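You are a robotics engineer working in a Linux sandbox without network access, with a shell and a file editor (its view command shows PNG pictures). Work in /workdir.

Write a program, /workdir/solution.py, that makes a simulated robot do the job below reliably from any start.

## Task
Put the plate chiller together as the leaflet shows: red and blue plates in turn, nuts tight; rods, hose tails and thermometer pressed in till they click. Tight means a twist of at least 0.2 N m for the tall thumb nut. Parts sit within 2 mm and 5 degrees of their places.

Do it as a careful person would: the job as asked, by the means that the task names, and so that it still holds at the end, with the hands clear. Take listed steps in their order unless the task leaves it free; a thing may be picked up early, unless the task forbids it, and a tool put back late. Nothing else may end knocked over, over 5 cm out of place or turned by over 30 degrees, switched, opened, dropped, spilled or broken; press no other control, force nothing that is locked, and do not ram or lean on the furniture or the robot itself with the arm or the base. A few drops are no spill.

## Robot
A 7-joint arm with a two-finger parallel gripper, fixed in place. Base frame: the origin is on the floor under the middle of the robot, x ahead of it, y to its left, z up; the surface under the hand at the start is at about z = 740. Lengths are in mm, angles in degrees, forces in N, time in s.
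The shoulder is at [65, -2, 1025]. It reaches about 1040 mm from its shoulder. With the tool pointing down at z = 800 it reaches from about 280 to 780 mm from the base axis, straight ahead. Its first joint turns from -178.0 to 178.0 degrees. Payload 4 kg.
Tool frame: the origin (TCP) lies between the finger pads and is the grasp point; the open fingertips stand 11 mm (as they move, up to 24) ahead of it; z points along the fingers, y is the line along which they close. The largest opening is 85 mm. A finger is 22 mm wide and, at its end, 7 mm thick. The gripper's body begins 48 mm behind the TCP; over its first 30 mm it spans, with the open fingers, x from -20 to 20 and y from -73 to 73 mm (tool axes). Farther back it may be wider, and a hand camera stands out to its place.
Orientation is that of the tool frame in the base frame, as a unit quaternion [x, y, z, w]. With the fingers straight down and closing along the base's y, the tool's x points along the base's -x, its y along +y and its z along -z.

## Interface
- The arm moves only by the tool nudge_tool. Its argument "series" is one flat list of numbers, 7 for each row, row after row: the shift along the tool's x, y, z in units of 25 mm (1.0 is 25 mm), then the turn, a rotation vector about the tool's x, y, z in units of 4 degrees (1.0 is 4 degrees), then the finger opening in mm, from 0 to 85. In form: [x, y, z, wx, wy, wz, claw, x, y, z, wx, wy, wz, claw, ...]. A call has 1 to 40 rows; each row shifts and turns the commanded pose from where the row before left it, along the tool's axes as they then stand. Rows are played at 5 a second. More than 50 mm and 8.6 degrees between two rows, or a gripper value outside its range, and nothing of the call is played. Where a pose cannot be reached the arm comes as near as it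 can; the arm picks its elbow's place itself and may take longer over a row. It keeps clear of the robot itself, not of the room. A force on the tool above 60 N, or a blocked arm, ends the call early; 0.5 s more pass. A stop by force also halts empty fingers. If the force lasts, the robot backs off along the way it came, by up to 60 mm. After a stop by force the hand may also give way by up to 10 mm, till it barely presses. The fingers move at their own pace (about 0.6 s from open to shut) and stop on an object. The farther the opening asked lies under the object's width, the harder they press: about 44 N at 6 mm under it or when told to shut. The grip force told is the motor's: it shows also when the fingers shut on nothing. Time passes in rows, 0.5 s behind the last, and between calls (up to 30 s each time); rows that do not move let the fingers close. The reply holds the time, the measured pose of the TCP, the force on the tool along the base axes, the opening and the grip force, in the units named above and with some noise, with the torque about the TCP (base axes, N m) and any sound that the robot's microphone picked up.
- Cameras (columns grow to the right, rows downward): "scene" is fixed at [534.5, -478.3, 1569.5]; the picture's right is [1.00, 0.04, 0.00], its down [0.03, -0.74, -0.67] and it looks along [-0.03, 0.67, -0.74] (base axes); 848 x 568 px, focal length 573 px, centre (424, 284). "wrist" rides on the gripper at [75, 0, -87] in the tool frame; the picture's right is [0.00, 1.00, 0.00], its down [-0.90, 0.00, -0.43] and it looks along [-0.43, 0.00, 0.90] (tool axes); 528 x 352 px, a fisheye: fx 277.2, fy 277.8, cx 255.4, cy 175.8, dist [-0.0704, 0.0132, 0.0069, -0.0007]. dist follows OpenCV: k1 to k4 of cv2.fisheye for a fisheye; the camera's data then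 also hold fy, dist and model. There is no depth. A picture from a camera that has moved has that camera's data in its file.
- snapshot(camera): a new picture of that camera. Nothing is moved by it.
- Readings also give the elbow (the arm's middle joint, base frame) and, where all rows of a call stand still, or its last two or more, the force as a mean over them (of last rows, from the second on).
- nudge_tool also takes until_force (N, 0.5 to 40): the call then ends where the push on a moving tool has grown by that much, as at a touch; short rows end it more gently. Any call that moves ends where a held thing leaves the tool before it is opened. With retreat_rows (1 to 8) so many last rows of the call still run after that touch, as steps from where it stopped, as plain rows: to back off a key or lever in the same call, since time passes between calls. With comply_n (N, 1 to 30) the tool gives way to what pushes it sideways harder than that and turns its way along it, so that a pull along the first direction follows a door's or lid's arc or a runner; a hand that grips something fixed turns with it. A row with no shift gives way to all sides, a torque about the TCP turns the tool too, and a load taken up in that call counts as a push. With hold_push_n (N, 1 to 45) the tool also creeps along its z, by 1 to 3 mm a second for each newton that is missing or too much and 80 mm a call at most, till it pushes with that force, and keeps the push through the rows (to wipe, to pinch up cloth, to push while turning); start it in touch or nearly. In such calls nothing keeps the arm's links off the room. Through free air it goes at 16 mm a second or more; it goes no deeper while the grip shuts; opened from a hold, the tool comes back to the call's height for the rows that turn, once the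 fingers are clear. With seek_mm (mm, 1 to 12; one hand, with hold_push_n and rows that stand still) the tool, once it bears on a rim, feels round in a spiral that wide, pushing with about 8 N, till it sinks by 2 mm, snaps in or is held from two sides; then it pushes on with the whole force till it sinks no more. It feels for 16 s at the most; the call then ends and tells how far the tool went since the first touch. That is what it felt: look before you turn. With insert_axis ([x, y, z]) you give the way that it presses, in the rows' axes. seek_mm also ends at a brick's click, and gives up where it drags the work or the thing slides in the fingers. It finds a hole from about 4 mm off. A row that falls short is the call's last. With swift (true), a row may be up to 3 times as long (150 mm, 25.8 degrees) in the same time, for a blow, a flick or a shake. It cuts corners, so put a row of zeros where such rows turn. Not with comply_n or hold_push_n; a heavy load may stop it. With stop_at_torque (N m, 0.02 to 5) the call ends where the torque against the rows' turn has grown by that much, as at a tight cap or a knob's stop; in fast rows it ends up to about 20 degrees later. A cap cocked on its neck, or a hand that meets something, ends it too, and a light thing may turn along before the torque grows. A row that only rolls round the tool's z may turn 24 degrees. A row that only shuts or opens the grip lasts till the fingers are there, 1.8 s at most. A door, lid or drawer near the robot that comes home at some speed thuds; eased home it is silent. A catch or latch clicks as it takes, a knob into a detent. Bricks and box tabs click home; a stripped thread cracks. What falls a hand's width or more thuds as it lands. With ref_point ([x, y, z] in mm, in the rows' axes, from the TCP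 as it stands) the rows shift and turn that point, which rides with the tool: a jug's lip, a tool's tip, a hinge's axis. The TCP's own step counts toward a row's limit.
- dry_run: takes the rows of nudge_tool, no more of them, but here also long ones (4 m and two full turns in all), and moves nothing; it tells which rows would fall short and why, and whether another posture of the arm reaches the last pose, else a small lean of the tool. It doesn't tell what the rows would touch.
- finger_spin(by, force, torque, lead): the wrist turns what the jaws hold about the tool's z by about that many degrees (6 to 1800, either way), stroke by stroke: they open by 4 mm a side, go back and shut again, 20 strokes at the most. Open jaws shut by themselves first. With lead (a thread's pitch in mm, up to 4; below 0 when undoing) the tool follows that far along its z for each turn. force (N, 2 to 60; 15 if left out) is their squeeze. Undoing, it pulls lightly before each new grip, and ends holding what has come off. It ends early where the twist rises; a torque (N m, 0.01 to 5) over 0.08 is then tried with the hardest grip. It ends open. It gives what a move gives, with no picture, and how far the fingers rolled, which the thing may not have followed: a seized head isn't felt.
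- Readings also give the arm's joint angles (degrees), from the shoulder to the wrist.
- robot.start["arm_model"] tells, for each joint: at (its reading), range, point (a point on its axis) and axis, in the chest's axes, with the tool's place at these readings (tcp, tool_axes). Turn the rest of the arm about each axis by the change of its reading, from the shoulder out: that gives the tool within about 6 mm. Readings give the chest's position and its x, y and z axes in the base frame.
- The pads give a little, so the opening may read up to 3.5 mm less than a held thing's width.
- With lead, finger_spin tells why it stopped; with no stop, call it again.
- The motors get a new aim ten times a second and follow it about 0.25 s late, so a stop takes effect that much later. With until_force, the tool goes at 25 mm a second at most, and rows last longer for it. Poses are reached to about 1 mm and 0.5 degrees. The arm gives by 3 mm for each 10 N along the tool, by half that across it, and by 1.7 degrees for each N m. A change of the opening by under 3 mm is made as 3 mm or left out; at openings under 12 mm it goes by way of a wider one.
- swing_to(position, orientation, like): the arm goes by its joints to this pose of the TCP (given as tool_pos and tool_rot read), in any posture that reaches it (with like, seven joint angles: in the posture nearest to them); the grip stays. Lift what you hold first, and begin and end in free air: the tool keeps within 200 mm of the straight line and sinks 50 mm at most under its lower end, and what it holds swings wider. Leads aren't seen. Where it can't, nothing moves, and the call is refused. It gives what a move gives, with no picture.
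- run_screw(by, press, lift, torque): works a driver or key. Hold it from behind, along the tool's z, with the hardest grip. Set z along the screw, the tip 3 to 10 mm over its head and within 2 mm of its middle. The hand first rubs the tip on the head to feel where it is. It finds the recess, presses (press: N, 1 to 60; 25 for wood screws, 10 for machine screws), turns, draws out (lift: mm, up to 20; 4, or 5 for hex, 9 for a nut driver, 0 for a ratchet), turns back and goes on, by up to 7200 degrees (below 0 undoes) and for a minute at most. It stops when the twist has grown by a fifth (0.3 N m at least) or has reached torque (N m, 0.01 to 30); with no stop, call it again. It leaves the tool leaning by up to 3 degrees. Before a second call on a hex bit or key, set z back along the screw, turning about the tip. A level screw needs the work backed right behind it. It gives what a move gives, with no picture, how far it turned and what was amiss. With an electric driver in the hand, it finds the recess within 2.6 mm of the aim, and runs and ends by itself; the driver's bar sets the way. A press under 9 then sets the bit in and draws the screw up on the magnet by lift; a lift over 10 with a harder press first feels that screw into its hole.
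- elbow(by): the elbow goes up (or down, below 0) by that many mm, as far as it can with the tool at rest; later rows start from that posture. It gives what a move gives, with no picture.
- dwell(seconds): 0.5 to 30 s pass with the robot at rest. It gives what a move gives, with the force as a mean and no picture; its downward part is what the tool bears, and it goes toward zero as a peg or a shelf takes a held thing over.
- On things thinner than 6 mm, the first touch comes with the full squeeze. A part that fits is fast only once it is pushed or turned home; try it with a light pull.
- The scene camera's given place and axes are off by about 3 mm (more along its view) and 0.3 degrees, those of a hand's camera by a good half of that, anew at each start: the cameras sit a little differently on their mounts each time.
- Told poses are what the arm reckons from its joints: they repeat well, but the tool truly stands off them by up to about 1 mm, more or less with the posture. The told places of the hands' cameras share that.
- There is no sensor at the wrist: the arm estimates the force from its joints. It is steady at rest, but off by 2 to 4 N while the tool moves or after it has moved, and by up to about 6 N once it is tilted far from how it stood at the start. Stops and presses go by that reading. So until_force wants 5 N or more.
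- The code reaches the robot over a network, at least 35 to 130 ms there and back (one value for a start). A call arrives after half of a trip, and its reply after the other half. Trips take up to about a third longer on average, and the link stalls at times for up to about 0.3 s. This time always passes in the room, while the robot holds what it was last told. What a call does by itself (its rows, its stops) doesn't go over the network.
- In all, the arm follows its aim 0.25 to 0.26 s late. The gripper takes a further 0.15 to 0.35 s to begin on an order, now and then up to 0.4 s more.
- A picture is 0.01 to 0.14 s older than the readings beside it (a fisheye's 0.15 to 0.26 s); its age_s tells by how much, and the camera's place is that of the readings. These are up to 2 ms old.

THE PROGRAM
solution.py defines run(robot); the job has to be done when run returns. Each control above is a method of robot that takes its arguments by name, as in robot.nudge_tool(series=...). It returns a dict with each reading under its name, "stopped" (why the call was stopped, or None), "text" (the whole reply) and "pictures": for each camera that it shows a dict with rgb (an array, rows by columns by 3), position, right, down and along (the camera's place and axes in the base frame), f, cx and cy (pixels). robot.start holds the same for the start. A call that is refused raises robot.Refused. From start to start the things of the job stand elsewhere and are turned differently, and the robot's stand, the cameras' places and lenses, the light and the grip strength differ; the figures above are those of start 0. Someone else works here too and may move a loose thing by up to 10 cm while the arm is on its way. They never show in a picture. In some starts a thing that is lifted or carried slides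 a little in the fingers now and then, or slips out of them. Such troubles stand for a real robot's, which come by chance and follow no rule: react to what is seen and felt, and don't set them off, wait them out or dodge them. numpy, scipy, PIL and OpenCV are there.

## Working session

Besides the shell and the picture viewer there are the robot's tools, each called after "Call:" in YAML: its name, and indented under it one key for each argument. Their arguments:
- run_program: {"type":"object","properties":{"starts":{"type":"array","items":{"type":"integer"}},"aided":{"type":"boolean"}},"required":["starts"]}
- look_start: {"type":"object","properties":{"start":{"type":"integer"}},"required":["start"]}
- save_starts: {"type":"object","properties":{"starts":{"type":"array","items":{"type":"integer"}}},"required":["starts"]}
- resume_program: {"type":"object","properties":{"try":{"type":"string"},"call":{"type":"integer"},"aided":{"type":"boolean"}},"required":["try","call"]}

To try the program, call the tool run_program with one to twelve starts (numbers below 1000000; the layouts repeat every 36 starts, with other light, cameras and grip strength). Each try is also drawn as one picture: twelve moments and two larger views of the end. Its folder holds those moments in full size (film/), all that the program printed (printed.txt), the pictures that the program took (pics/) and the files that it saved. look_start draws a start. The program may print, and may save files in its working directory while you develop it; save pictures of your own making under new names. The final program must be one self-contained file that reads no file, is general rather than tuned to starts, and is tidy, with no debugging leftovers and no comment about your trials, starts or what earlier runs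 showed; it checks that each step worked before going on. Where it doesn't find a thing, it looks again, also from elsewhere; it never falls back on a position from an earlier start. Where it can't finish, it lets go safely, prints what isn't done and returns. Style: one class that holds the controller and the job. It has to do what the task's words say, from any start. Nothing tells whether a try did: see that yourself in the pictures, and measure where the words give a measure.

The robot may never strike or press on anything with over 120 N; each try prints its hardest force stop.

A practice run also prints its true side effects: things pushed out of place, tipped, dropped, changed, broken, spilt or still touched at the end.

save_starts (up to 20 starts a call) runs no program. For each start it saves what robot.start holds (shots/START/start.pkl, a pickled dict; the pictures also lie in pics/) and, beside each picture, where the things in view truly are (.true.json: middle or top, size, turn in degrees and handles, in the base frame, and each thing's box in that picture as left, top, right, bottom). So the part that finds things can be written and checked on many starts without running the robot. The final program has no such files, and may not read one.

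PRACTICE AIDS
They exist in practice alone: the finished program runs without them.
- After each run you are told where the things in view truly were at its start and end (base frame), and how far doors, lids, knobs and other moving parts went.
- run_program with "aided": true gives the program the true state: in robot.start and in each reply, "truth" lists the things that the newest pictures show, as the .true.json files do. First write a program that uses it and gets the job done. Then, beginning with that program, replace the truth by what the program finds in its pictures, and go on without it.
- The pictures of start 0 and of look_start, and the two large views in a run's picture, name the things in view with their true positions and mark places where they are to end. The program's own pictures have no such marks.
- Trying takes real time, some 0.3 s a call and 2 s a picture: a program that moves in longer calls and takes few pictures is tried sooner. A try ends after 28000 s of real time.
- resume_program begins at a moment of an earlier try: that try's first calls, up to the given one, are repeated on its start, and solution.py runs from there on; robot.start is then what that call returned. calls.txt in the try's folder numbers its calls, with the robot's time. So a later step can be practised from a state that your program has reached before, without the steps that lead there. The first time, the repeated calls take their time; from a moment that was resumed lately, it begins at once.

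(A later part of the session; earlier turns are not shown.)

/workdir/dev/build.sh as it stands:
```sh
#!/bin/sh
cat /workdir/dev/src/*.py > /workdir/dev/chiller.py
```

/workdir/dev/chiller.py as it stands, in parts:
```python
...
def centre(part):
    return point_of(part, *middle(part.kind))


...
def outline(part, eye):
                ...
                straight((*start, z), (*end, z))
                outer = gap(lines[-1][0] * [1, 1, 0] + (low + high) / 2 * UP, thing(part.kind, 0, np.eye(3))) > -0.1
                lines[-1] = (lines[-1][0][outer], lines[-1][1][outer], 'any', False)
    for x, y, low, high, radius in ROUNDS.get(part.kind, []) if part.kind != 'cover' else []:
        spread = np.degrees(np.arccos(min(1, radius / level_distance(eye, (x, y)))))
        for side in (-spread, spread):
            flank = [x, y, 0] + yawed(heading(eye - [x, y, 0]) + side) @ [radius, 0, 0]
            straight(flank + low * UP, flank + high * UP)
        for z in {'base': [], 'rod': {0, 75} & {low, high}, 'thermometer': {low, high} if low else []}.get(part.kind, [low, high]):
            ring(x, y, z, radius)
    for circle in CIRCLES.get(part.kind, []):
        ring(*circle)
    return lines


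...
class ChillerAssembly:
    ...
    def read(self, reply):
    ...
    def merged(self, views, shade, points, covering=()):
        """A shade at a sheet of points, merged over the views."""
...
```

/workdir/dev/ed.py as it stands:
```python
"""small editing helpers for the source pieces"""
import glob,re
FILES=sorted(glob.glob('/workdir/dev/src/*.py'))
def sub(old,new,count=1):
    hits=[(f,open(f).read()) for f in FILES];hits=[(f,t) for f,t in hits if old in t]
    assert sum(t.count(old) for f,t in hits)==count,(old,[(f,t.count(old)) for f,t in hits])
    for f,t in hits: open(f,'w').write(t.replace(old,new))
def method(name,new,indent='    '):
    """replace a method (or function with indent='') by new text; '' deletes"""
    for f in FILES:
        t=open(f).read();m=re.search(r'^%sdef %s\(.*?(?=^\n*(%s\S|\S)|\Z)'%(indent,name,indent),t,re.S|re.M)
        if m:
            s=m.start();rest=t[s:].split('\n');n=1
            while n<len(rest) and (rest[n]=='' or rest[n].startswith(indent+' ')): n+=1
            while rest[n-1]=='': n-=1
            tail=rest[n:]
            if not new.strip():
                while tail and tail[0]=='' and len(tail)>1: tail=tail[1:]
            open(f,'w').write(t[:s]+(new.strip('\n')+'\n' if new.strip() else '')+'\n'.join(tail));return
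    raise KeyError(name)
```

```bash
cd /workdir; cat dev/src/30_see.py
```

```text
    # ---- Seeing

    def develop(self, picture, pos, axes, opening):
        """A wrist picture with its shades and the pixels that the hand leaves free."""
        rgb = picture['rgb']
        tone = np.log(cv2.GaussianBlur(rgb.astype(np.float32), (0, 0), 1.0) + 8).reshape(-1, 3)
        colour = np.stack([tone[:, 0] - tone[:, 1], tone[:, 2] - tone[:, 1], tone[:, 1]], 1)
        green = (colour[:, 0] < -0.08) & (colour[:, 1] < 0) & (colour[:, 1] > -0.25) & (colour[:, 2] > 4)
        if green.mean() > 0.05 or self.table_colour is None:
            self.table_colour = np.median(colour[green], 0)
        view = SimpleNamespace(eye=np.array(picture['position']), fx=picture['f'], fy=picture['fy'], cx=picture['cx'],
                               cy=picture['cy'], dist=list(picture['dist']), shades=shades(rgb, self.table_colour),
                               lens=np.array([picture['right'], picture['down'], picture['along']]).T)
        rows, columns = np.indices(rgb.shape[:2])
        view.free = np.uint8(np.hypot(columns - view.cx, rows - view.cy) < 0.97 * view.fx)
        self.paint(view, view.free, [points @ axes.T + pos for points in hand_pieces(round(opening))[:9]], 0)
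        return view

    def paint(self, view, image, point_sets, value):
        for points in point_sets:
            hull = cv2.convexHull(np.int32(np.round(project(view, self.mount, points))))
            cv2.fillConvexPoly(image, hull, value)

    def free_pixels(self, view, covering):
        free = view.free.copy()
        for part in covering:
            self.paint(view, free, [points @ part.axes.T + part.pos for points in pieces(part.kind)], 0)
        return cv2.erode(free, np.ones((3, 3), np.uint8)).astype(np.float32)

    def merged(self, views, shade, points, covering=()):
        """A shade at a sheet of points, merged over the views."""
        total, weights = np.zeros(points.shape[:2], np.float32), np.full(points.shape[:2], 1e-9, np.float32)
        for view in views:
            pixels = np.float32(project(view, self.mount, points))
            ray = camera_pose(view, self.mount)[0] - points
            weight = cv2.remap(self.free_pixels(view, covering), pixels, None, cv2.INTER_LINEAR)
            weight *= (400 * ray[..., 2] / (ray ** 2).sum(-1)) ** 3
            total += weight * cv2.remap(view.shades[shade], pixels, None, cv2.INTER_LINEAR)
            weights += weight
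        return total / weights

    def overhead(self, views, shade, height, window, cell, covering=()):
        """A shade on a level plane within the window (x, y, x, y)."""
        return self.merged(views, shade, plane(window, height, cell), covering)

    def measure_lines(self, part, view, reach, covering):
        """Where the picture shows the part's lines: their points, directions across, places that way, clearness."""
        eye = camera_pose(view, self.mount)[0]
        lines = outline(part, eye)
        local = np.concatenate([line[0] for line in lines])
        index = np.concatenate([np.full(len(line[0]), i) for i, line in enumerate(lines)])
        points = local @ part.axes.T + part.pos
        pixels = project(view, self.mount, points)
        along = project(view, self.mount, points + np.concatenate([line[1] for line in lines]) @ part.axes.T) - pixels
        across = unit(along) @ [[0, 1], [-1, 0]]
        sight = points + unit(eye - points) * np.r_[1.5, 3:90:4][:, None, None]
        seen = (sample(self.free_pixels(view, covering), pixels) > 0.9) & (gap(sight, part).min(0) > -0.25)
        for other in self.parts:
            if other is not part and other is not self.held and level_distance(other.pos, part.pos) < 130:
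                seen &= gap(sight, other).min(0) > -1.0
        steps = np.arange(-reach - 0.5, reach + 0.6, 0.5)
        zoom = max(1.0, 190 / np.linalg.norm(eye - centre(part)))
        probes = pixels[:, None] + zoom * steps[:, None] * across[:, None]
        strength = np.zeros(probes.shape[:2])
        for shade, cord in {line[2:] for line in lines}:
            use = seen & np.isin(index, [i for i, line in enumerate(lines) if line[2:] == (shade, cord)])
            side = across[use, None] * (max(1.5, 2.5 * view.fx / np.linalg.norm(eye - part.pos)) if cord else 1.0)

            def rise(name):
                return sample(view.shades[name], probes[use] - side) - sample(view.shades[name], probes[use] + side)

            if cord:
                image = view.shades[shade]
                strength[use] = (2 * sample(image, probes[use]) - sample(image, probes[use] - side)
                                 - sample(image, probes[use] + side))
            elif shade == 'any':
                strength[use] = np.sqrt(rise('light') ** 2 + 4 * rise('u') ** 2 + 4 * rise('v') ** 2)
            else:
                strength[use] = rise(shade)
        inner = strength[:, 1:-1]
        peaks = (inner >= strength[:, :-2]) & (inner > strength[:, 2:])
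        best = np.argmax(peaks * np.sqrt(np.maximum(inner, 0)) * np.exp(-(steps[1:-1] / reach) ** 2), 1) + 1
        rows = np.arange(len(best))
        before, peak, after = (strength[rows, best + i] for i in (-1, 0, 1))
        offset = steps[best] + 0.25 * np.clip((after - before) / (2 * peak - before - after + 1e-9), -1, 1)
        clear = np.clip(peak / 0.15 - 0.2, 0, 1) * peaks[rows, best - 1]
        return local[seen], across[seen] / zoom, (offset + (pixels * across).sum(1) / zoom)[seen], clear[seen]

    def fit(self, part, views, doubt=(5, 5, 0, 0, 0, 5), reach=(5, 3, 2, 2), covering=(), riders=(), calibrate=False):
        """Shifts and turns the part and its riders, each way within its doubt, till their lines lie on the pictures'."""
        scale = np.r_[doubt, np.array([3, 3, 3, 0.3, 0.3, 0.3]) * calibrate]
        group = [(member, member.pos, member.axes) for member in (part, *riders)]
        hub, mount, loose = centre(part), self.mount, np.flatnonzero(scale)

        def shifted(points, change):
            return hub + change[:3] * scale[:3] + (points - hub) @ turn(change[3:6] * scale[3:6]).T

        def misses(change):
            lens = mount + change[6:] * scale[6:]
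            return np.concatenate([(project(view, lens, shifted(points, change)) * across).sum(1) - found
                                   for view, points, across, found, _ in lines])

        change, part.match = np.zeros(12), 0.0
        for pixels in reach:
            lines = [(view, local @ axes.T + pos, *rest) for view, (member, pos, axes) in product(views, group)
                     for local, *rest in [self.measure_lines(member, view, pixels, covering)]]
            clear = np.concatenate([line[4] for line in lines])
            if len(clear) < 12:
                return 0.0
            miss = misses(change)
            slopes = np.stack([(misses(change + 0.01 * np.eye(12)[i]) - miss) / 0.01 for i in loose], 1)
            step = np.zeros(len(loose))
            for _ in range(5):
                weight = 0.4 * clear / (1 + ((miss + slopes @ step) / (0.3 * pixels)) ** 2) ** 2
                step = -np.linalg.solve(slopes.T * weight @ slopes + np.eye(len(loose)),
                                        slopes.T * weight @ miss + change[loose])
            change[loose] += step
            self.mount = mount + change[6:] * scale[6:]
            for member, pos, axes in group:
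                member.pos, member.axes = shifted(pos, change), turn(change[3:6] * scale[3:6]) @ axes
        part.match = float(np.sum(clear * np.exp(-(misses(change) / 0.9) ** 2)) / (len(clear) + 6))
        return part.match

    def views_of(self, place, views, count=3):
        """The nearest views that show the place."""
        showing = [view for view in views if sample(view.free, project(view, self.mount, place[None]))[0]]
        return sorted(showing, key=lambda view: np.linalg.norm(camera_pose(view, self.mount)[0] - place))[:count]

    def candidates(self, kind, colour, views, window, covering, count, rest, support):
        """Places where the part's shade has its shape: score, place, heading."""
        tilt, anchor = rest
        cell = 3.0 if kind in ('base', 'block', 'cover') else 2.0

        def lying(yaw):
            return resting(kind, np.zeros(2), yawed(yaw) @ turn([0, tilt, 0]), support, colour, anchor)

        image = self.overhead(views, SHADES.get(kind, colour), point_of(lying(0), 0, 0, anchor)[2], window, cell, covering)
        best, best_yaw = np.zeros(image.shape, np.float32), np.zeros(image.shape)
        for yaw in range(0, 180, 4) if kind in BOXES else range(0, 360, 20) if tilt % 180 else [0]:
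            score = cv2.filter2D(image, -1, stencil(lying(yaw), cell), borderType=cv2.BORDER_CONSTANT)
            best_yaw[score > best] = yaw
            best = np.maximum(best, score)
        best *= self.on_table(window, cell)
        for _ in range(count):
            _, score, _, (column, row) = cv2.minMaxLoc(best)
            if score > LEAST_SCORE[kind]:
                yield score, window[:2] + cell * np.array([column, row]), best_yaw[row, column]
            cv2.circle(best, (column, row), int((60 if kind in BOXES else 20) / cell), 0, -1)

    def find(self, kind, colour, views, window, count=1, rests=None, support=TABLE, covering=None):
        """Up to so many parts of a kind in the window that are not known yet, best first."""
        covering = self.parts if covering is None else covering
        found = []
        for tilt, anchor in rests or RESTS[kind]:
            round_from_above = kind not in BOXES and not tilt % 180
            turns = 1 if round_from_above else {'block': 2, 'rod': 2, 'tail': 2, 'nut': 8, 'thermometer': 12}.get(kind, 1)
            shifts = {'block': (0, -12, 12), 'rod': (0, -8, 8)}.get(kind, (0,))
            for score, place, yaw in self.candidates(kind, colour, views, window, covering, count + 1, (tilt, anchor), support):
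                near = self.views_of(np.r_[place, support + 15], views)
                trials = [resting(kind, place + shift * yawed(yaw)[:2, 0], yawed(yaw + 360 * i / turns) @ turn([0, tilt, 0]),
                                  support, colour, anchor) for i, shift in product(range(turns), shifts)]
                for part in trials if near else []:
                    if kind == 'thermometer':
                        self.fit(part, near, (5, 5, 0, 0, 0, 15), (8, 5, 3), covering)
                    self.fit(part, near, (4, 4, 0, 0, 0, 0 if round_from_above else 10), covering=covering)
                part = max(trials, key=lambda trial: trial.match)
                part.score = score
                if part.match > LEAST_MATCH[kind] and not self.is_known(part):
                    found.append(part)
        return spaced(found, lambda part: -part.score * part.match)[:count]

    def is_known(self, part):
        return any(other.kind == part.kind and other.colour == part.colour
                   and np.linalg.norm(centre(other) - centre(part)) < 6 for other in self.parts)

    def unexplained(self, view, part):
        """The view with the part's tint only: blind off the table and where a known thing shows that tint too."""
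        tint, layers = TINTS.get(part.kind, part.colour), []
        for other in self.parts:
            for index, points in enumerate(pieces(other.kind)):
                ground = BLIND if other.kind in ALIKE[tint] or other.colour == tint and other.kind != 'rack' else PLAIN
                if other.kind in SIMILAR[tint] and index < len(BOXES[other.kind]):
                    ground = SIMILAR_GROUND
                layers.append((points @ other.axes.T + other.pos, ground))
        border = np.linspace(self.table_outline, np.roll(self.table_outline, -1, 0), 30, axis=1).reshape(-1, 2)
        pixels = project(view, self.mount, border @ np.eye(2, 3) + TABLE * UP)
        grounds = cv2.erode(cv2.fillPoly(np.zeros_like(view.free), [np.int32(pixels)], PLAIN), np.ones((7, 7)))
        for points, ground in sorted(layers, key=lambda layer: layer[0][:, 2].max()):
            self.paint(view, grounds, [points], ground)
        similar = cv2.dilate(np.uint8(grounds * view.free == SIMILAR_GROUND), np.ones((5, 5))) > 0
        shade, light = view.shades[tint].copy(), view.shades['light'][similar]
        if similar.any():
            light = light / np.median(light)
            finer = {'grey': (light - 1.2) / 0.4, 'wood': view.shades['brass'][similar] * (light > 0.5)}
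            shade[similar] *= np.clip(finer.get(tint, 1), 0, 1)
        return SimpleNamespace(**{**vars(view), 'shades': {'tint': shade, 'all': np.ones_like(shade)},
                                  'free': cv2.erode(view.free * (grounds != BLIND), np.ones((3, 3)))})

    def stands_out(self, part, views):
        """How much more of the unexplained tint there is on the part than beside it."""
        def share(points):
            tint, seen = (self.merged(views, shade, (points @ part.axes.T + centre(part))[None]).mean() for shade in ('tint', 'all'))
            return tint / (0.8 * seen + 0.2)

        inside, beside, _ = probes(part.kind, part.colour)
        return share(inside) - 0.7 * share(beside)

    def blots(self, part, views, window):
        """The places in the window that show most of the unexplained tint."""
        size = np.abs(probes(part.kind, part.colour)[0]).max()
        image = np.max([gaussian_filter(self.overhead(views, 'tint', TABLE + height, window, 4.0), size / 10)
                        for height in (10, 40, 70)], 0) * self.on_table(window, 4.0)
        least = max(0.4 * image.max(), 0.01)
        for _ in range(3):
            _, score, _, spot = cv2.minMaxLoc(image)
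            if score > least:
                yield window[:2] + 4.0 * np.array(spot)
            cv2.circle(image, spot, int(size / 3), 0, -1)

    def hunt(self, part, views, place):
        """Poses near the place, at any height and slant, in which the part covers the tint and is clear of the rest."""
        inside, beside, body = probes(part.kind, part.colour)
        size, cell, random = np.abs(body).max(), 3.0, np.random.default_rng(part.searches)
        grid = np.stack([plane(around(place, 1.4 * size + 20), z, cell) for z in np.arange(TABLE - 6, TABLE + 135, cell)], 2)
        tint = np.stack([self.merged(views, 'tint', grid[:, :, level]) for level in range(grid.shape[2])], 2)
        solid = grid[..., 2] < TABLE - 1
        for other in self.parts:
            if level_distance(other.pos, place) < 2 * size + 200:
                solid |= np.logical_or.accumulate(gap(grid, other)[..., ::-1] < -1.5, 2)[..., ::-1]

        def mean_at(volume, points):
            index = np.int32(np.round((hubs[..., None, :] + points @ np.swapaxes(axes, -1, -2) - grid[0, 0, 0]) / cell))
            x, y, z = np.moveaxis(np.clip(index, 0, np.array(volume.shape)[[1, 0, 2]] - 1), -1, 0)
            return volume[y, x, z].mean(-1)

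        count = 6000
        angles = np.c_[random.uniform(0, 360, count), random.choice([tilt for tilt, _ in RESTS[part.kind]], count),
                       random.uniform(0, 360, count) * random.integers(0, 2, count)]
        axes = Rotation.from_euler('ZYX', angles, degrees=True).as_matrix()[:, None]
        hubs = np.c_[random.normal(place, size / 5 + 3, (count, 2)), TABLE + random.uniform(0, 100, count)][:, None]
        for share, keep in ((0.25, 100), (0.2, 60), (0.15, 40), (0.1, 24), (0.07, 16), (0.05, 10), (0.03, 8), (0.02, 8)):
            soft = gaussian_filter(tint, 0.4 * share * size / cell)
            scores = mean_at(soft, inside) - 0.7 * mean_at(soft, beside) - 2 * soft.max() * mean_at(solid, body)
            best = np.argsort(-scores.max(1))[:keep]
            hubs, axes = (poses[best, scores[best].argmax(1), None] for poses in (hubs, axes))
            steps = random.normal(0, 1, (keep, 40, 6)) * np.linspace(0, 0.6 * share, 40)[:, None]
            hubs = hubs + steps[..., :3] * (size + 20)
            axes = Rotation.from_rotvec(1.5 * steps[..., 3:].reshape(-1, 3)).as_matrix().reshape(keep, 40, 3, 3) @ axes
        trials = [thing(part.kind, hub - pose @ middle(part.kind), pose, part.colour)
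                  for hub, own in zip(hubs[:, 0], axes[:, 0]) for pose in (own, own @ turn([180, 0, 0]))
                  if part.kind not in BOXES or pose[2, 2] > -0.2]
        if part.kind in ('nut', 'thermometer'):
            trials += [self.settled(resting(part.kind, hubs[0, 0], yawed(yaw) @ turn([0, tilt, 0]), TABLE))
                       for tilt in (0, 42, 80, 180) for yaw in (range(0, 360, 30) if tilt % 180 else [0])]
        return trials

    def settled(self, part):
        """The part, raised from the table to where it would come to rest on the things there."""
        points = surface(part) + np.arange(0, 110, 1.5)[:, None, None] * UP
        blocked = np.any([(gap(points, other) < -1).mean(1) > 0.04 for other in self.parts if other.kind != 'leaflet'], 0)
        part.pos = part.pos + 1.5 * np.flatnonzero(np.r_[True, blocked])[-1] * UP
        return part

    def contact(self, part):
        """How far the part would float, and how far be inside other things; an upright one may stand in a hole or round a pin."""
        points = surface(part)
        near = [other for other in self.parts if level_distance(other.pos, part.pos) < 300]
        gaps = np.min([points[:, 2] - TABLE] + [gap(points, other) for other in near], 0)
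        floating = min([gaps.min()] + [gap(surface(other), part).min() for other in near])
        return floating, -np.percentile(gaps, 30 if part.axes[2, 2] > 0.97 else 0)

    def on_table(self, window, cell):
        mask = np.zeros(plane(window, 0, cell).shape[:2], np.uint8)
        cv2.fillConvexPoly(mask, np.int32((self.table_outline - window[:2]) / cell), 1)
        return cv2.dilate(mask, np.ones((7, 7), np.uint8))

    def find_table(self, views):
        window = around(self.shoulder, 1000)
        green = np.uint8(self.overhead(views, 'table', TABLE, window, 5.0) > 0.6)
        green = cv2.morphologyEx(cv2.morphologyEx(green, cv2.MORPH_OPEN, np.ones((3, 3))), cv2.MORPH_CLOSE, np.ones((9, 9)))
        border = max(cv2.findContours(green, cv2.RETR_EXTERNAL, cv2.CHAIN_APPROX_NONE)[0], key=cv2.contourArea)
        self.table_outline = cv2.convexHull(border)[:, 0] * 5.0 + window[:2]
        self.table_axis = unit(max(np.diff(cv2.boxPoints(cv2.minAreaRect(border)), axis=0), key=np.linalg.norm))

    def table_window(self):
        return np.r_[self.table_outline.min(0) - 30, self.table_outline.max(0) + 30]

    def find_leaflet(self, views):
        """The leaflet, by its lower edge: a long pale strip with the table before it and at both ends."""
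        window, cell = self.table_window(), 4.0
        pale = self.overhead(views, 'grey', TABLE + 8, window, cell)
        green = self.overhead(views, 'table', TABLE + 8, window, cell)
        grid = np.stack(np.meshgrid(*[np.arange(-62, 63) * cell] * 2), -1)
        best = (0, None)
        for yaw in range(0, 360, 2):
            x, y = np.moveaxis(grid @ yawed(yaw)[:2, :2], -1, 0)
            strip = (abs(x) < 210) & (y > 2) & (y < 26)
            front = (abs(x) < 210) & (y < -2) & (y > -18)
            ends = (abs(x) > 216) & (abs(x) < 240) & (abs(y) < 20)
            score = (cv2.filter2D(pale, -1, np.float32(strip / strip.sum()))
                     * cv2.filter2D(green, -1, np.float32(front / front.sum() + 0.5 * ends / ends.sum())))
            _, top, _, spot = cv2.minMaxLoc(score)
            if top > best[0]:
                best = top, thing('leaflet', np.r_[window[:2] + cell * np.array(spot), TABLE], yawed(yaw) @ turn([-28.7, 0, 0]))
        leaflet = best[1]
        leaflet.score = best[0]
        self.fit(leaflet, self.views_of(leaflet.pos, views), (8, 8, 0, 0, 0, 3), (8, 5, 3, 2))
        return leaflet
```

```bash
cd /workdir; cat dev/src/40_look.py
```

```text
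    # ---- Looking about

    def look(self):
        self.read(self.robot.dwell(seconds=0.5))
        return self.develop(self.robot.snapshot(camera='wrist')['pictures']['wrist'], self.pos, self.axes, self.opening)

    def look_at(self, place, twist=0, distance=220.0, aside=0.0):
        """A picture of the place from above, with the camera's side turned about that far from outwards."""
        azimuth = heading(place - self.shoulder)
        leaflets = [part for part in self.parts if part.kind == 'leaflet']
        for farther, turned, lean in sorted(product((0, 60, 120), range(-135, 136, 45), (0, 15, 30, 45)),
                                            key=lambda way: way[0] + abs(way[1] - twist) + 2 * way[2]):
            axes = facing(azimuth + turned, lean)
            eye = place - axes @ ((distance + farther) * np.array([-0.24, 0, 0.97]) + [0, aside, 0])
            pos = self.within_reach(eye - axes @ CAMERA_AT, axes)
            if (np.linalg.norm(pos + axes @ CAMERA_AT - eye) < 50 and self.workable(pos, axes) is not None
                    and self.room(pos, axes, 85, self.load()) > 20 and pos[2] > TABLE + 90
                    and all(gap(np.linspace(place, eye, 80), leaflet).min() > 5 for leaflet in leaflets)):
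                self.travel(pos, axes, None if self.held else 85)
                return self.look()
        raise RuntimeError('there is no free view of the place')

    def sector(self):
        """The directions from the arm's column between which the scene camera shows the green table."""
        view = self.robot.start['pictures']['scene']
        angles, radii = np.meshgrid(np.arange(-170, 171.0), np.arange(250, 800, 10.0))
        points = self.shoulder * [1, 1, 0] + np.stack([radii * np.cos(np.radians(angles)), radii * np.sin(np.radians(angles)),
                                                       np.full_like(radii, TABLE)], -1)
        x, y, z = np.moveaxis((points - view['position']) @ np.array([view['right'], view['down'], view['along']]).T, -1, 0)
        pixels = np.stack([x, y], -1) * view['f'] / np.maximum(z, 1e-3)[..., None] + [view['cx'], view['cy']]
        red, green, blue = (sample(cv2.blur(view['rgb'][..., i].astype(np.float32), (3, 3)), pixels) for i in range(3))
        table = cv2.erode(np.uint8((green > 1.12 * red) & (green > 1.03 * blue) & (green > 30)), np.ones((3, 3))) > 0
        return np.percentile(angles[table], [1, 99]) if table.sum() > 500 else np.array([-80.0, 80.0])

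    def overview(self, shift=0.0):
        """Pictures of the whole table from high up, in an outer and an inner arc."""
        low, high = self.table_sector
        views = []
        for out, height, lean, angles in ((630, 1180, 28, np.linspace(high - 18, low + 18, 4)),
                                          (400, 1150, 18, np.linspace(low + 28, high - 28, 3))):
            for angle in angles + shift:
                axes = facing(angle, lean)
                pos = self.shoulder * [1, 1, 0] + yawed(angle) @ [out, 0, height] - axes @ CAMERA_AT
                if self.table_outline is None and not views:
                    self.swing(pos, axes)
                self.travel(pos, axes, None if self.held else 85)
                views.append(self.look())
        return views

    def survey(self):
        """Finds the leaflet and the kit, and how the wrist camera sits on its mount."""
        self.table_sector = self.sector()
        self.base = self.block = self.cover = None
        views = self.overview()
        self.find_table(views)
        leaflet = self.find_leaflet(views)
        self.parts = [leaflet, thing('foot', leaflet.pos, yawed(heading(leaflet.axes[:, 0])))]
        for shift in (12, -12, None):
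            if self.cover is None and not self.take_stock(views, KIT[:1]):
                views += self.calibrate()
            missing = self.take_stock(views)
            if not missing or shift is None:
                break
            views += self.overview(shift)
        if missing:
            print('Not seen so far:', ', '.join(missing))
        if self.base is None or self.cover is None:
            raise RuntimeError('the base or the pressure plate is not to be seen')

    def take_stock(self, views, kit=KIT):
        """Adds the parts of the kit that are not known yet; tells which are still missing."""
        missing = []
        for kind, colour, count in kit:
            def lacking():
                return count - sum(part.kind == kind and part.colour == colour for part in self.parts)

            self.parts += self.in_block(kind, views)[:lacking()]
            for rests in (RESTS.get(kind)[:1], RESTS[kind]):
                if lacking():
                    self.parts += self.find(kind, colour, views, self.table_window(), lacking(), rests,
                                            RACK_TOP if kind == 'plate' else TABLE)
            if lacking():
                missing.append(name_of(kind, colour))
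            elif kind in ('base', 'block', 'cover'):
                setattr(self, kind, next(part for part in self.parts if part.kind == kind))
        self.parts = [part for part in self.parts if part.kind != 'rack']
        for colour in SOCKETS:
            plates = [part for part in self.parts if part.kind == 'plate' and part.colour == colour]
            if plates:
                ends = max(product(plates, plates), key=lambda pair: level_distance(pair[0].pos, pair[1].pos))
                self.parts.append(resting('rack', (ends[0].pos + ends[1].pos) / 2, plates[0].axes, TABLE, colour))
        return missing

    def in_block(self, kind, views):
        """The rods or the thermometer that stand in holes of the block and are not known yet, best first."""
        found = [thing(kind, point_of(self.block, *hole), self.block.axes) for hole in BLOCK_HOLES.get(kind, []) if self.block]
        for part in found:
            near = self.views_of(centre(part), views)
            if near:
                self.fit(part, near, (1.5, 1.5, 0, 0, 0, 0) if kind == 'rod' else (4, 4, 1, 2, 2, 0))
        return sorted((part for part in found if part.match > LEAST_MATCH[kind] and not self.is_known(part)),
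                      key=lambda part: -part.match)

    def calibrate(self):
        """Looks at the pressure plate from three sides; what the views disagree on is the camera's offset."""
        for _ in range(3):
            views = [self.look_at(self.cover.pos, twist, distance) for twist, distance in ((-90, 215), (0, 280), (90, 215))]
            mount = self.mount
            if self.fit(self.cover, views, reach=(8, 6, 4, 3, 2, 2), calibrate=True) > 0.5:
                return views
            self.mount = mount
            self.search(self.cover)
        raise RuntimeError('the views of the pressure plate do not agree')

    def confirm(self, part, view, riders=()):
        """Sharpens the place of the part and its riders from a new picture, if it is still about where it was."""
        before, best = copy(part), copy(part)
        small = part.kind not in BOXES
        doubt = (3, 3, 0, 0, 0, 0 if small and abs(part.axes[2, 2]) > 0.99 else 1 if riders else 4)
        starts = [(0 * UP, (5, 3, 2, 2)), (0 * UP, (10, 7, 4, 3, 2, 2))]
        starts += [(3.5 * yawed(angle)[:, 0], (5, 3, 2, 2)) for angle in range(0, 360, 90) if small]
        best.match = least = LEAST_MATCH[part.kind] * (0.85 if part.kind in ('nut', 'thermometer') else 1)
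        for shift, reach in starts:
            if best.match < (0.55 if small else 0.45):
                self.carry_along(part, thing(part.kind, before.pos + shift, before.axes), riders)
                match = self.fit(part, [view], doubt, reach, [self.held] if self.held else [], riders)
                if match > best.match and np.linalg.norm(part.pos - before.pos) < (9 if small else 7):
                    best = copy(part)
        self.carry_along(part, best, riders)
        part.match = best.match
        return best.match > least

    def search(self, part):
        """Finds a part that was moved or dropped: round its last place, else on the whole table."""
        place, aside = np.r_[centre(part)[:2], TABLE + 15], (0, 1, -1)[part.searches % 3]
        self.parts = [other for other in self.parts if other is not part]
        try:
            views = self.views_round(place, (45 * aside - 70, 45 * aside + 70), 290)
            leads = self.find_anywhere(part, views, around(place, 230))
            if leads and leads[0].score > 0.35 and not part.searches and level_distance(centre(leads[0]), place) < 60:
                finds = leads[:1]
            else:
                finds = self.follow_up(part, [lead for lead in leads if lead.score > 0.12], aside)
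            if not any(map(is_certain, finds)):
                views += self.overview(8 * aside)
                leads = [lead for lead in self.find_anywhere(part, views, self.table_window())
                         if all(level_distance(centre(lead), centre(find)) > 40 for find in finds)]
                finds += self.follow_up(part, leads, aside)
            if not finds:
                raise RuntimeError(f'a {name_of(part.kind, part.colour)} is not to be seen')
            found = max(finds, key=lambda find: find.score)
            if found.kind == 'rod' and found.axes[:, 2] @ (part.axes[:, 2] + 2 * UP) < -0.8:
                swap_ends(found)
            for other in self.parts:
                if other.kind == found.kind == 'plate' and not other.fixed and gap(centre(found), other) < 0:
                    other.pos, other.axes, other.seen = part.pos, part.axes, False
            part.stays = part.searches > 0 and found.match > 0.4 and np.linalg.norm(found.pos - part.pos) < 5
            lift = 0 if found.axes[2, 2] > 0.97 else np.clip(self.contact(found)[1], 0, 3)
            part.kind, part.pos, part.axes = found.kind, found.pos + lift * UP, found.axes
            part.match, part.seen = found.match, True
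        finally:
            part.searches += 1
            self.parts.append(part)

    def follow_up(self, part, leads, aside):
        """Looks at the best leads from close by, till one is certain; gives what is found at them."""
        finds, large = [], part.kind in BOXES
        for lead in leads[:2]:
            if not any(map(is_certain, finds)):
                views = self.views_round(centre(lead), (-100, 45 * aside, 100), 250 if large else 205 - 20 * aside)
                close = self.find_anywhere(part, views, around(centre(lead), 130 if large else 70), [lead])
                finds += [find for find in close[:1] if find.score > 0.1]
        return finds

    def views_round(self, place, twists, distance):
        """Pictures of a place from several sides, as far as the camera gets there."""
        views = []
        for twist in twists:
            try:
                views.append(self.look_at(place, twist, distance))
            except RuntimeError:
                self.back_off()
        return views

    def find_anywhere(self, part, views, window, leads=()):
        """Finds of a lost part, the best first; a plate whose gasket does not show may lie upside down."""
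        for holder in [other for other in self.parts if other.kind in ('block', 'rack')]:
            self.refind(holder, views)
        found = []
        for kind in PLATES if part.kind in PLATES else [part.kind]:
            if not any(map(is_certain, found)):
                sought = thing(kind, part.pos, part.axes, part.colour)
                sought.searches = part.searches
                found += [find for find in self.find_lost(sought, views, window, [lead for lead in leads if lead.kind == kind])
                          if all(level_distance(find.pos, other.pos) > 50 or other.score < 0.15 for other in found)]
        return spaced(found, lambda find: -find.score)

    def find_lost(self, part, views, window, leads):
        """Finds of a part on the table or a rack, in a hole, or anyhow on other things; the best first."""
        kind, colour = part.kind, part.colour
        odd = [self.unexplained(view, part) for view in views]
        found = self.find(kind, colour, views, window, 2) + self.in_block(kind, views)
        found += self.find(kind, colour, views, window, 2, support=RACK_TOP, covering=[]) if kind == 'plate' else []
        trials = [copy(trial) for trial in [*found, *leads]]
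        if self.seat is not None and self.seat.kind == kind:
            trials += [thing(kind, self.seat.pos + rise * UP, self.seat.axes, colour) for rise in (0, 6)]
        for place in self.blots(part, odd, window):
            near = self.views_of(np.r_[place, TABLE + 40], odd, 4)
            trials += self.hunt(part, near, place) if near else []
        for trial in found:
            trial.match *= 1.2
        found = self.ranked(found + self.fitting(trials, views), odd)
        for stage in range(3 if leads else 1):
            if found and kind not in BOXES and found[0].match < 0.55:
                found = self.ranked(found + self.fitting(self.tumbled(found[0], stage + 3 * part.searches), views), odd)
        return found

    def fitting(self, trials, views):
        """Those of the poses, at any height and slant, whose lines can be brought onto the pictures'."""
        for trial in trials:
            near, trial.match = self.views_of(centre(trial), views, 4), 0.0
            if near and self.fit(trial, near, (6, 6, 8, 10, 10, 10), (8, 5, 3) if trial.kind in BOXES else (5, 3)):
                self.fit(trial, near, (2, 2, 3, 4, 4, 4), (3, 2, 2))
        return [trial for trial in trials if trial.match > 0.8 * LEAST_MATCH[trial.kind]]

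    def ranked(self, finds, views):
        """The best find at each place, by its lines, its tint and how it rests; the best first."""
        for find in finds:
            find.score = find.match * self.stands_out(find, views) / max(1, max(self.contact(find)) / 3)
        return spaced([find for find in finds if find.score > 0.05 and not self.is_known(find)], lambda find: -find.score)

    def tumbled(self, part, seed):
        """The part turned at random about its middle, to tilts like those at which it can lie."""
        random, trials = np.random.default_rng(seed), []
        for yaw in np.arange(0, 360, 9) + random.uniform(0, 9):
            axes = yawed(yaw) @ turn([0, random.choice([tilt for tilt, _ in RESTS[part.kind] if tilt % 180])
                                      + random.normal(0, 8), 0])
            trials.append(thing(part.kind, random.normal(centre(part), 3) - axes @ middle(part.kind), axes, part.colour))
        return trials

    def refind(self, holder, views):
        """Sharpens where the block or a rack lies, and looks round for a block that is not there any more."""
        near, parts, now = self.views_of(centre(holder), views), self.parts, copy(holder)
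        riders = [part for part in parts if holder is self.block and part.kind in BLOCK_HOLES and part.axes[2, 2] > 0.97
                  and gap(part.pos + UP, holder) < 0]
        self.parts = [part for part in parts if not any(part is other for other in [holder] + riders)]
        if near and self.fit(now, near, (6, 6, 0, 0, 0, 3), (8, 5, 3, 2)) < 0.6 and holder is self.block:
            leaflets = [part for part in parts if part.kind == 'leaflet']
            for block in self.find('block', None, views, around(holder.pos, 230), covering=leaflets):
                now = block if block.match > max(0.55, now.match + 0.1) else now
        self.parts = parts
        if near and now.match > 0.4:
            self.carry_along(holder, now, riders)

    def carry_along(self, holder, now, riders):
        """Moves the holder to its new pose, and what rides on it likewise."""
        rotation, origin = turn(turn_vector(now.axes @ holder.axes.T)), holder.pos
        for part in [holder] + [rider for rider in riders if rider is not holder]:
            part.pos, part.axes = now.pos + rotation @ (part.pos - origin), rotation @ part.axes

    def sight_chiller(self, view):
        """Sharpens where the chiller stands; if it is not there any more, finds it again and tells so."""
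        riders = [part for part in self.parts if part.fixed]
        showing = [part for part in riders if part.kind in ('cover', 'nut')]
        before, back = copy(self.base), (self.aim, self.aim_axes, self.claw)
        if self.confirm(self.base, view, showing):
            now = copy(self.base)
            self.carry_along(self.base, before, showing)
            self.carry_along(self.base, now, riders)
            return True
        views = [self.look_at(before.pos, 0, 330, aside) for aside in (-120, 120)]
        self.carry_along(self.base, self.find_chiller(views, riders), riders)
        if level_distance(self.base.pos, before.pos) > 3 or angle_between(self.base.axes[:, 0], before.axes[:, 0]) > 2:
            return False
        self.travel(*back)
        return True

    def find_chiller(self, views, riders):
        """Where the base stands, with all that is on it already."""
        before, found = copy(self.base), []
        covering = [part for part in self.parts if part.kind == 'leaflet']
        for score, place, yaw in self.candidates('base', None, views, around(before.pos, 280), covering, 3,
                                                 RESTS['base'][0], TABLE):
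            trial = thing('base', np.r_[place, TABLE], before.axes @ yawed(wrap(yaw - heading(before.axes[:, 0]), 180)))
            self.carry_along(self.base, trial, riders)
            if self.fit(self.base, views) > LEAST_MATCH['base']:
                found.append((score * self.base.match, copy(self.base)))
            self.carry_along(self.base, trial, [])
            self.carry_along(self.base, before, riders)
        if not found:
            raise RuntimeError('the base is not to be seen')
        return max(found, key=lambda find: find[0])[1]

    def sight_cover(self):
        """Measures from two sides how the pressure plate lies on the stack."""
        views = [self.look_at(self.cover.pos, twist, 200) for twist in (-90, 90)]
        if self.sight_chiller(views[0]):
            self.fit(self.base, views, (2, 2, 0, 0, 0, 1), riders=[self.cover])
            self.fit(self.base, views, (1, 1, 0, 0, 0, 1))
            self.fit(self.cover, views, (1.5, 1.5, 2, 0, 0, 1))

    def sight_hold(self, view):
        """Measures how the part sits in the fingers, where it may have slid down and then swung round their tips."""
        def fitted(slide, swung):
            rotation = turn(swung * self.axes[:, 1])
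            trial = thing(part.kind, tips + rotation @ (taken - slide * UP - tips), rotation @ axes, part.colour)
            self.fit(trial, [view], (1, 1, 2, 4, 4, 0) if swung else HOLD_DOUBT[part.kind])
            trial.score = trial.match - 0.002 * slide - 0.15 * bool(swung)
            return trial

        part, tips = self.held, self.pos + (fingertip(self.opening) - 4) * self.axes[:, 2]
        taken, axes = self.pos + self.axes @ self.first_hold[0], self.axes @ self.first_hold[1]
        best = max((fitted(slide, 0) for slide in range(0, 22, 3)), key=lambda trial: trial.score)
        if part.kind not in BOXES and (best.score < 0.25 or np.linalg.norm(best.pos - taken) > 9):
            best = max([best] + [fitted(*way) for way in product(range(9, 22, 3), (-28, -14, 14, 28))],
                       key=lambda trial: trial.score)
        part.match = best.match
        if best.score > 0.2:
            part.pos, part.axes = best.pos, best.axes
            self.hold(part)
```

```bash
cd /workdir; cat > /tmp/e.py <<'E'
import sys; sys.path.insert(0,'/workdir/dev')
from ed import *
sub("""        for z in {'base': [], 'rod': {0, 75} & {low, high}, 'thermometer': {low, high} if low else []}.get(part.kind, [low, high]):
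""","""        rims = {'base': [], 'rod': {0, 75} & {low, high}, 'thermometer': {low, high} if low else []}
        for z in rims.get(part.kind, [low, high]):
""",1)
sub("""            tint, seen = (self.merged(views, shade, (points @ part.axes.T + centre(part))[None]).mean() for shade in ('tint', 'all'))
""","""            sheet = (points @ part.axes.T + centre(part))[None]
            tint, seen = (self.merged(views, shade, sheet).mean() for shade in ('tint', 'all'))
""",1)
E
python3 /tmp/e.py; sh dev/build.sh; cp dev/chiller.py solution.py; python3 -c "
import ast;ast.parse(open('solution.py').read());import solution;print('ok')"; diff -r dev/src dev/src_025; cp -r dev/src dev/src_026
```

```text
ok
diff -r dev/src/10_head.py dev/src_025/10_head.py
356,357c356
<         rims = {'base': [], 'rod': {0, 75} & {low, high}, 'thermometer': {low, high} if low else []}
<         for z in rims.get(part.kind, [low, high]):
---
>         for z in {'base': [], 'rod': {0, 75} & {low, high}, 'thermometer': {low, high} if low else []}.get(part.kind, [low, high]):
diff -r dev/src/30_see.py dev/src_025/30_see.py
203,204c203
<             sheet = (points @ part.axes.T + centre(part))[None]
<             tint, seen = (self.merged(views, shade, sheet).mean() for shade in ('tint', 'all'))
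---
>             tint, seen = (self.merged(views, shade, (points @ part.axes.T + centre(part))[None]).mean() for shade in ('tint', 'all'))
```

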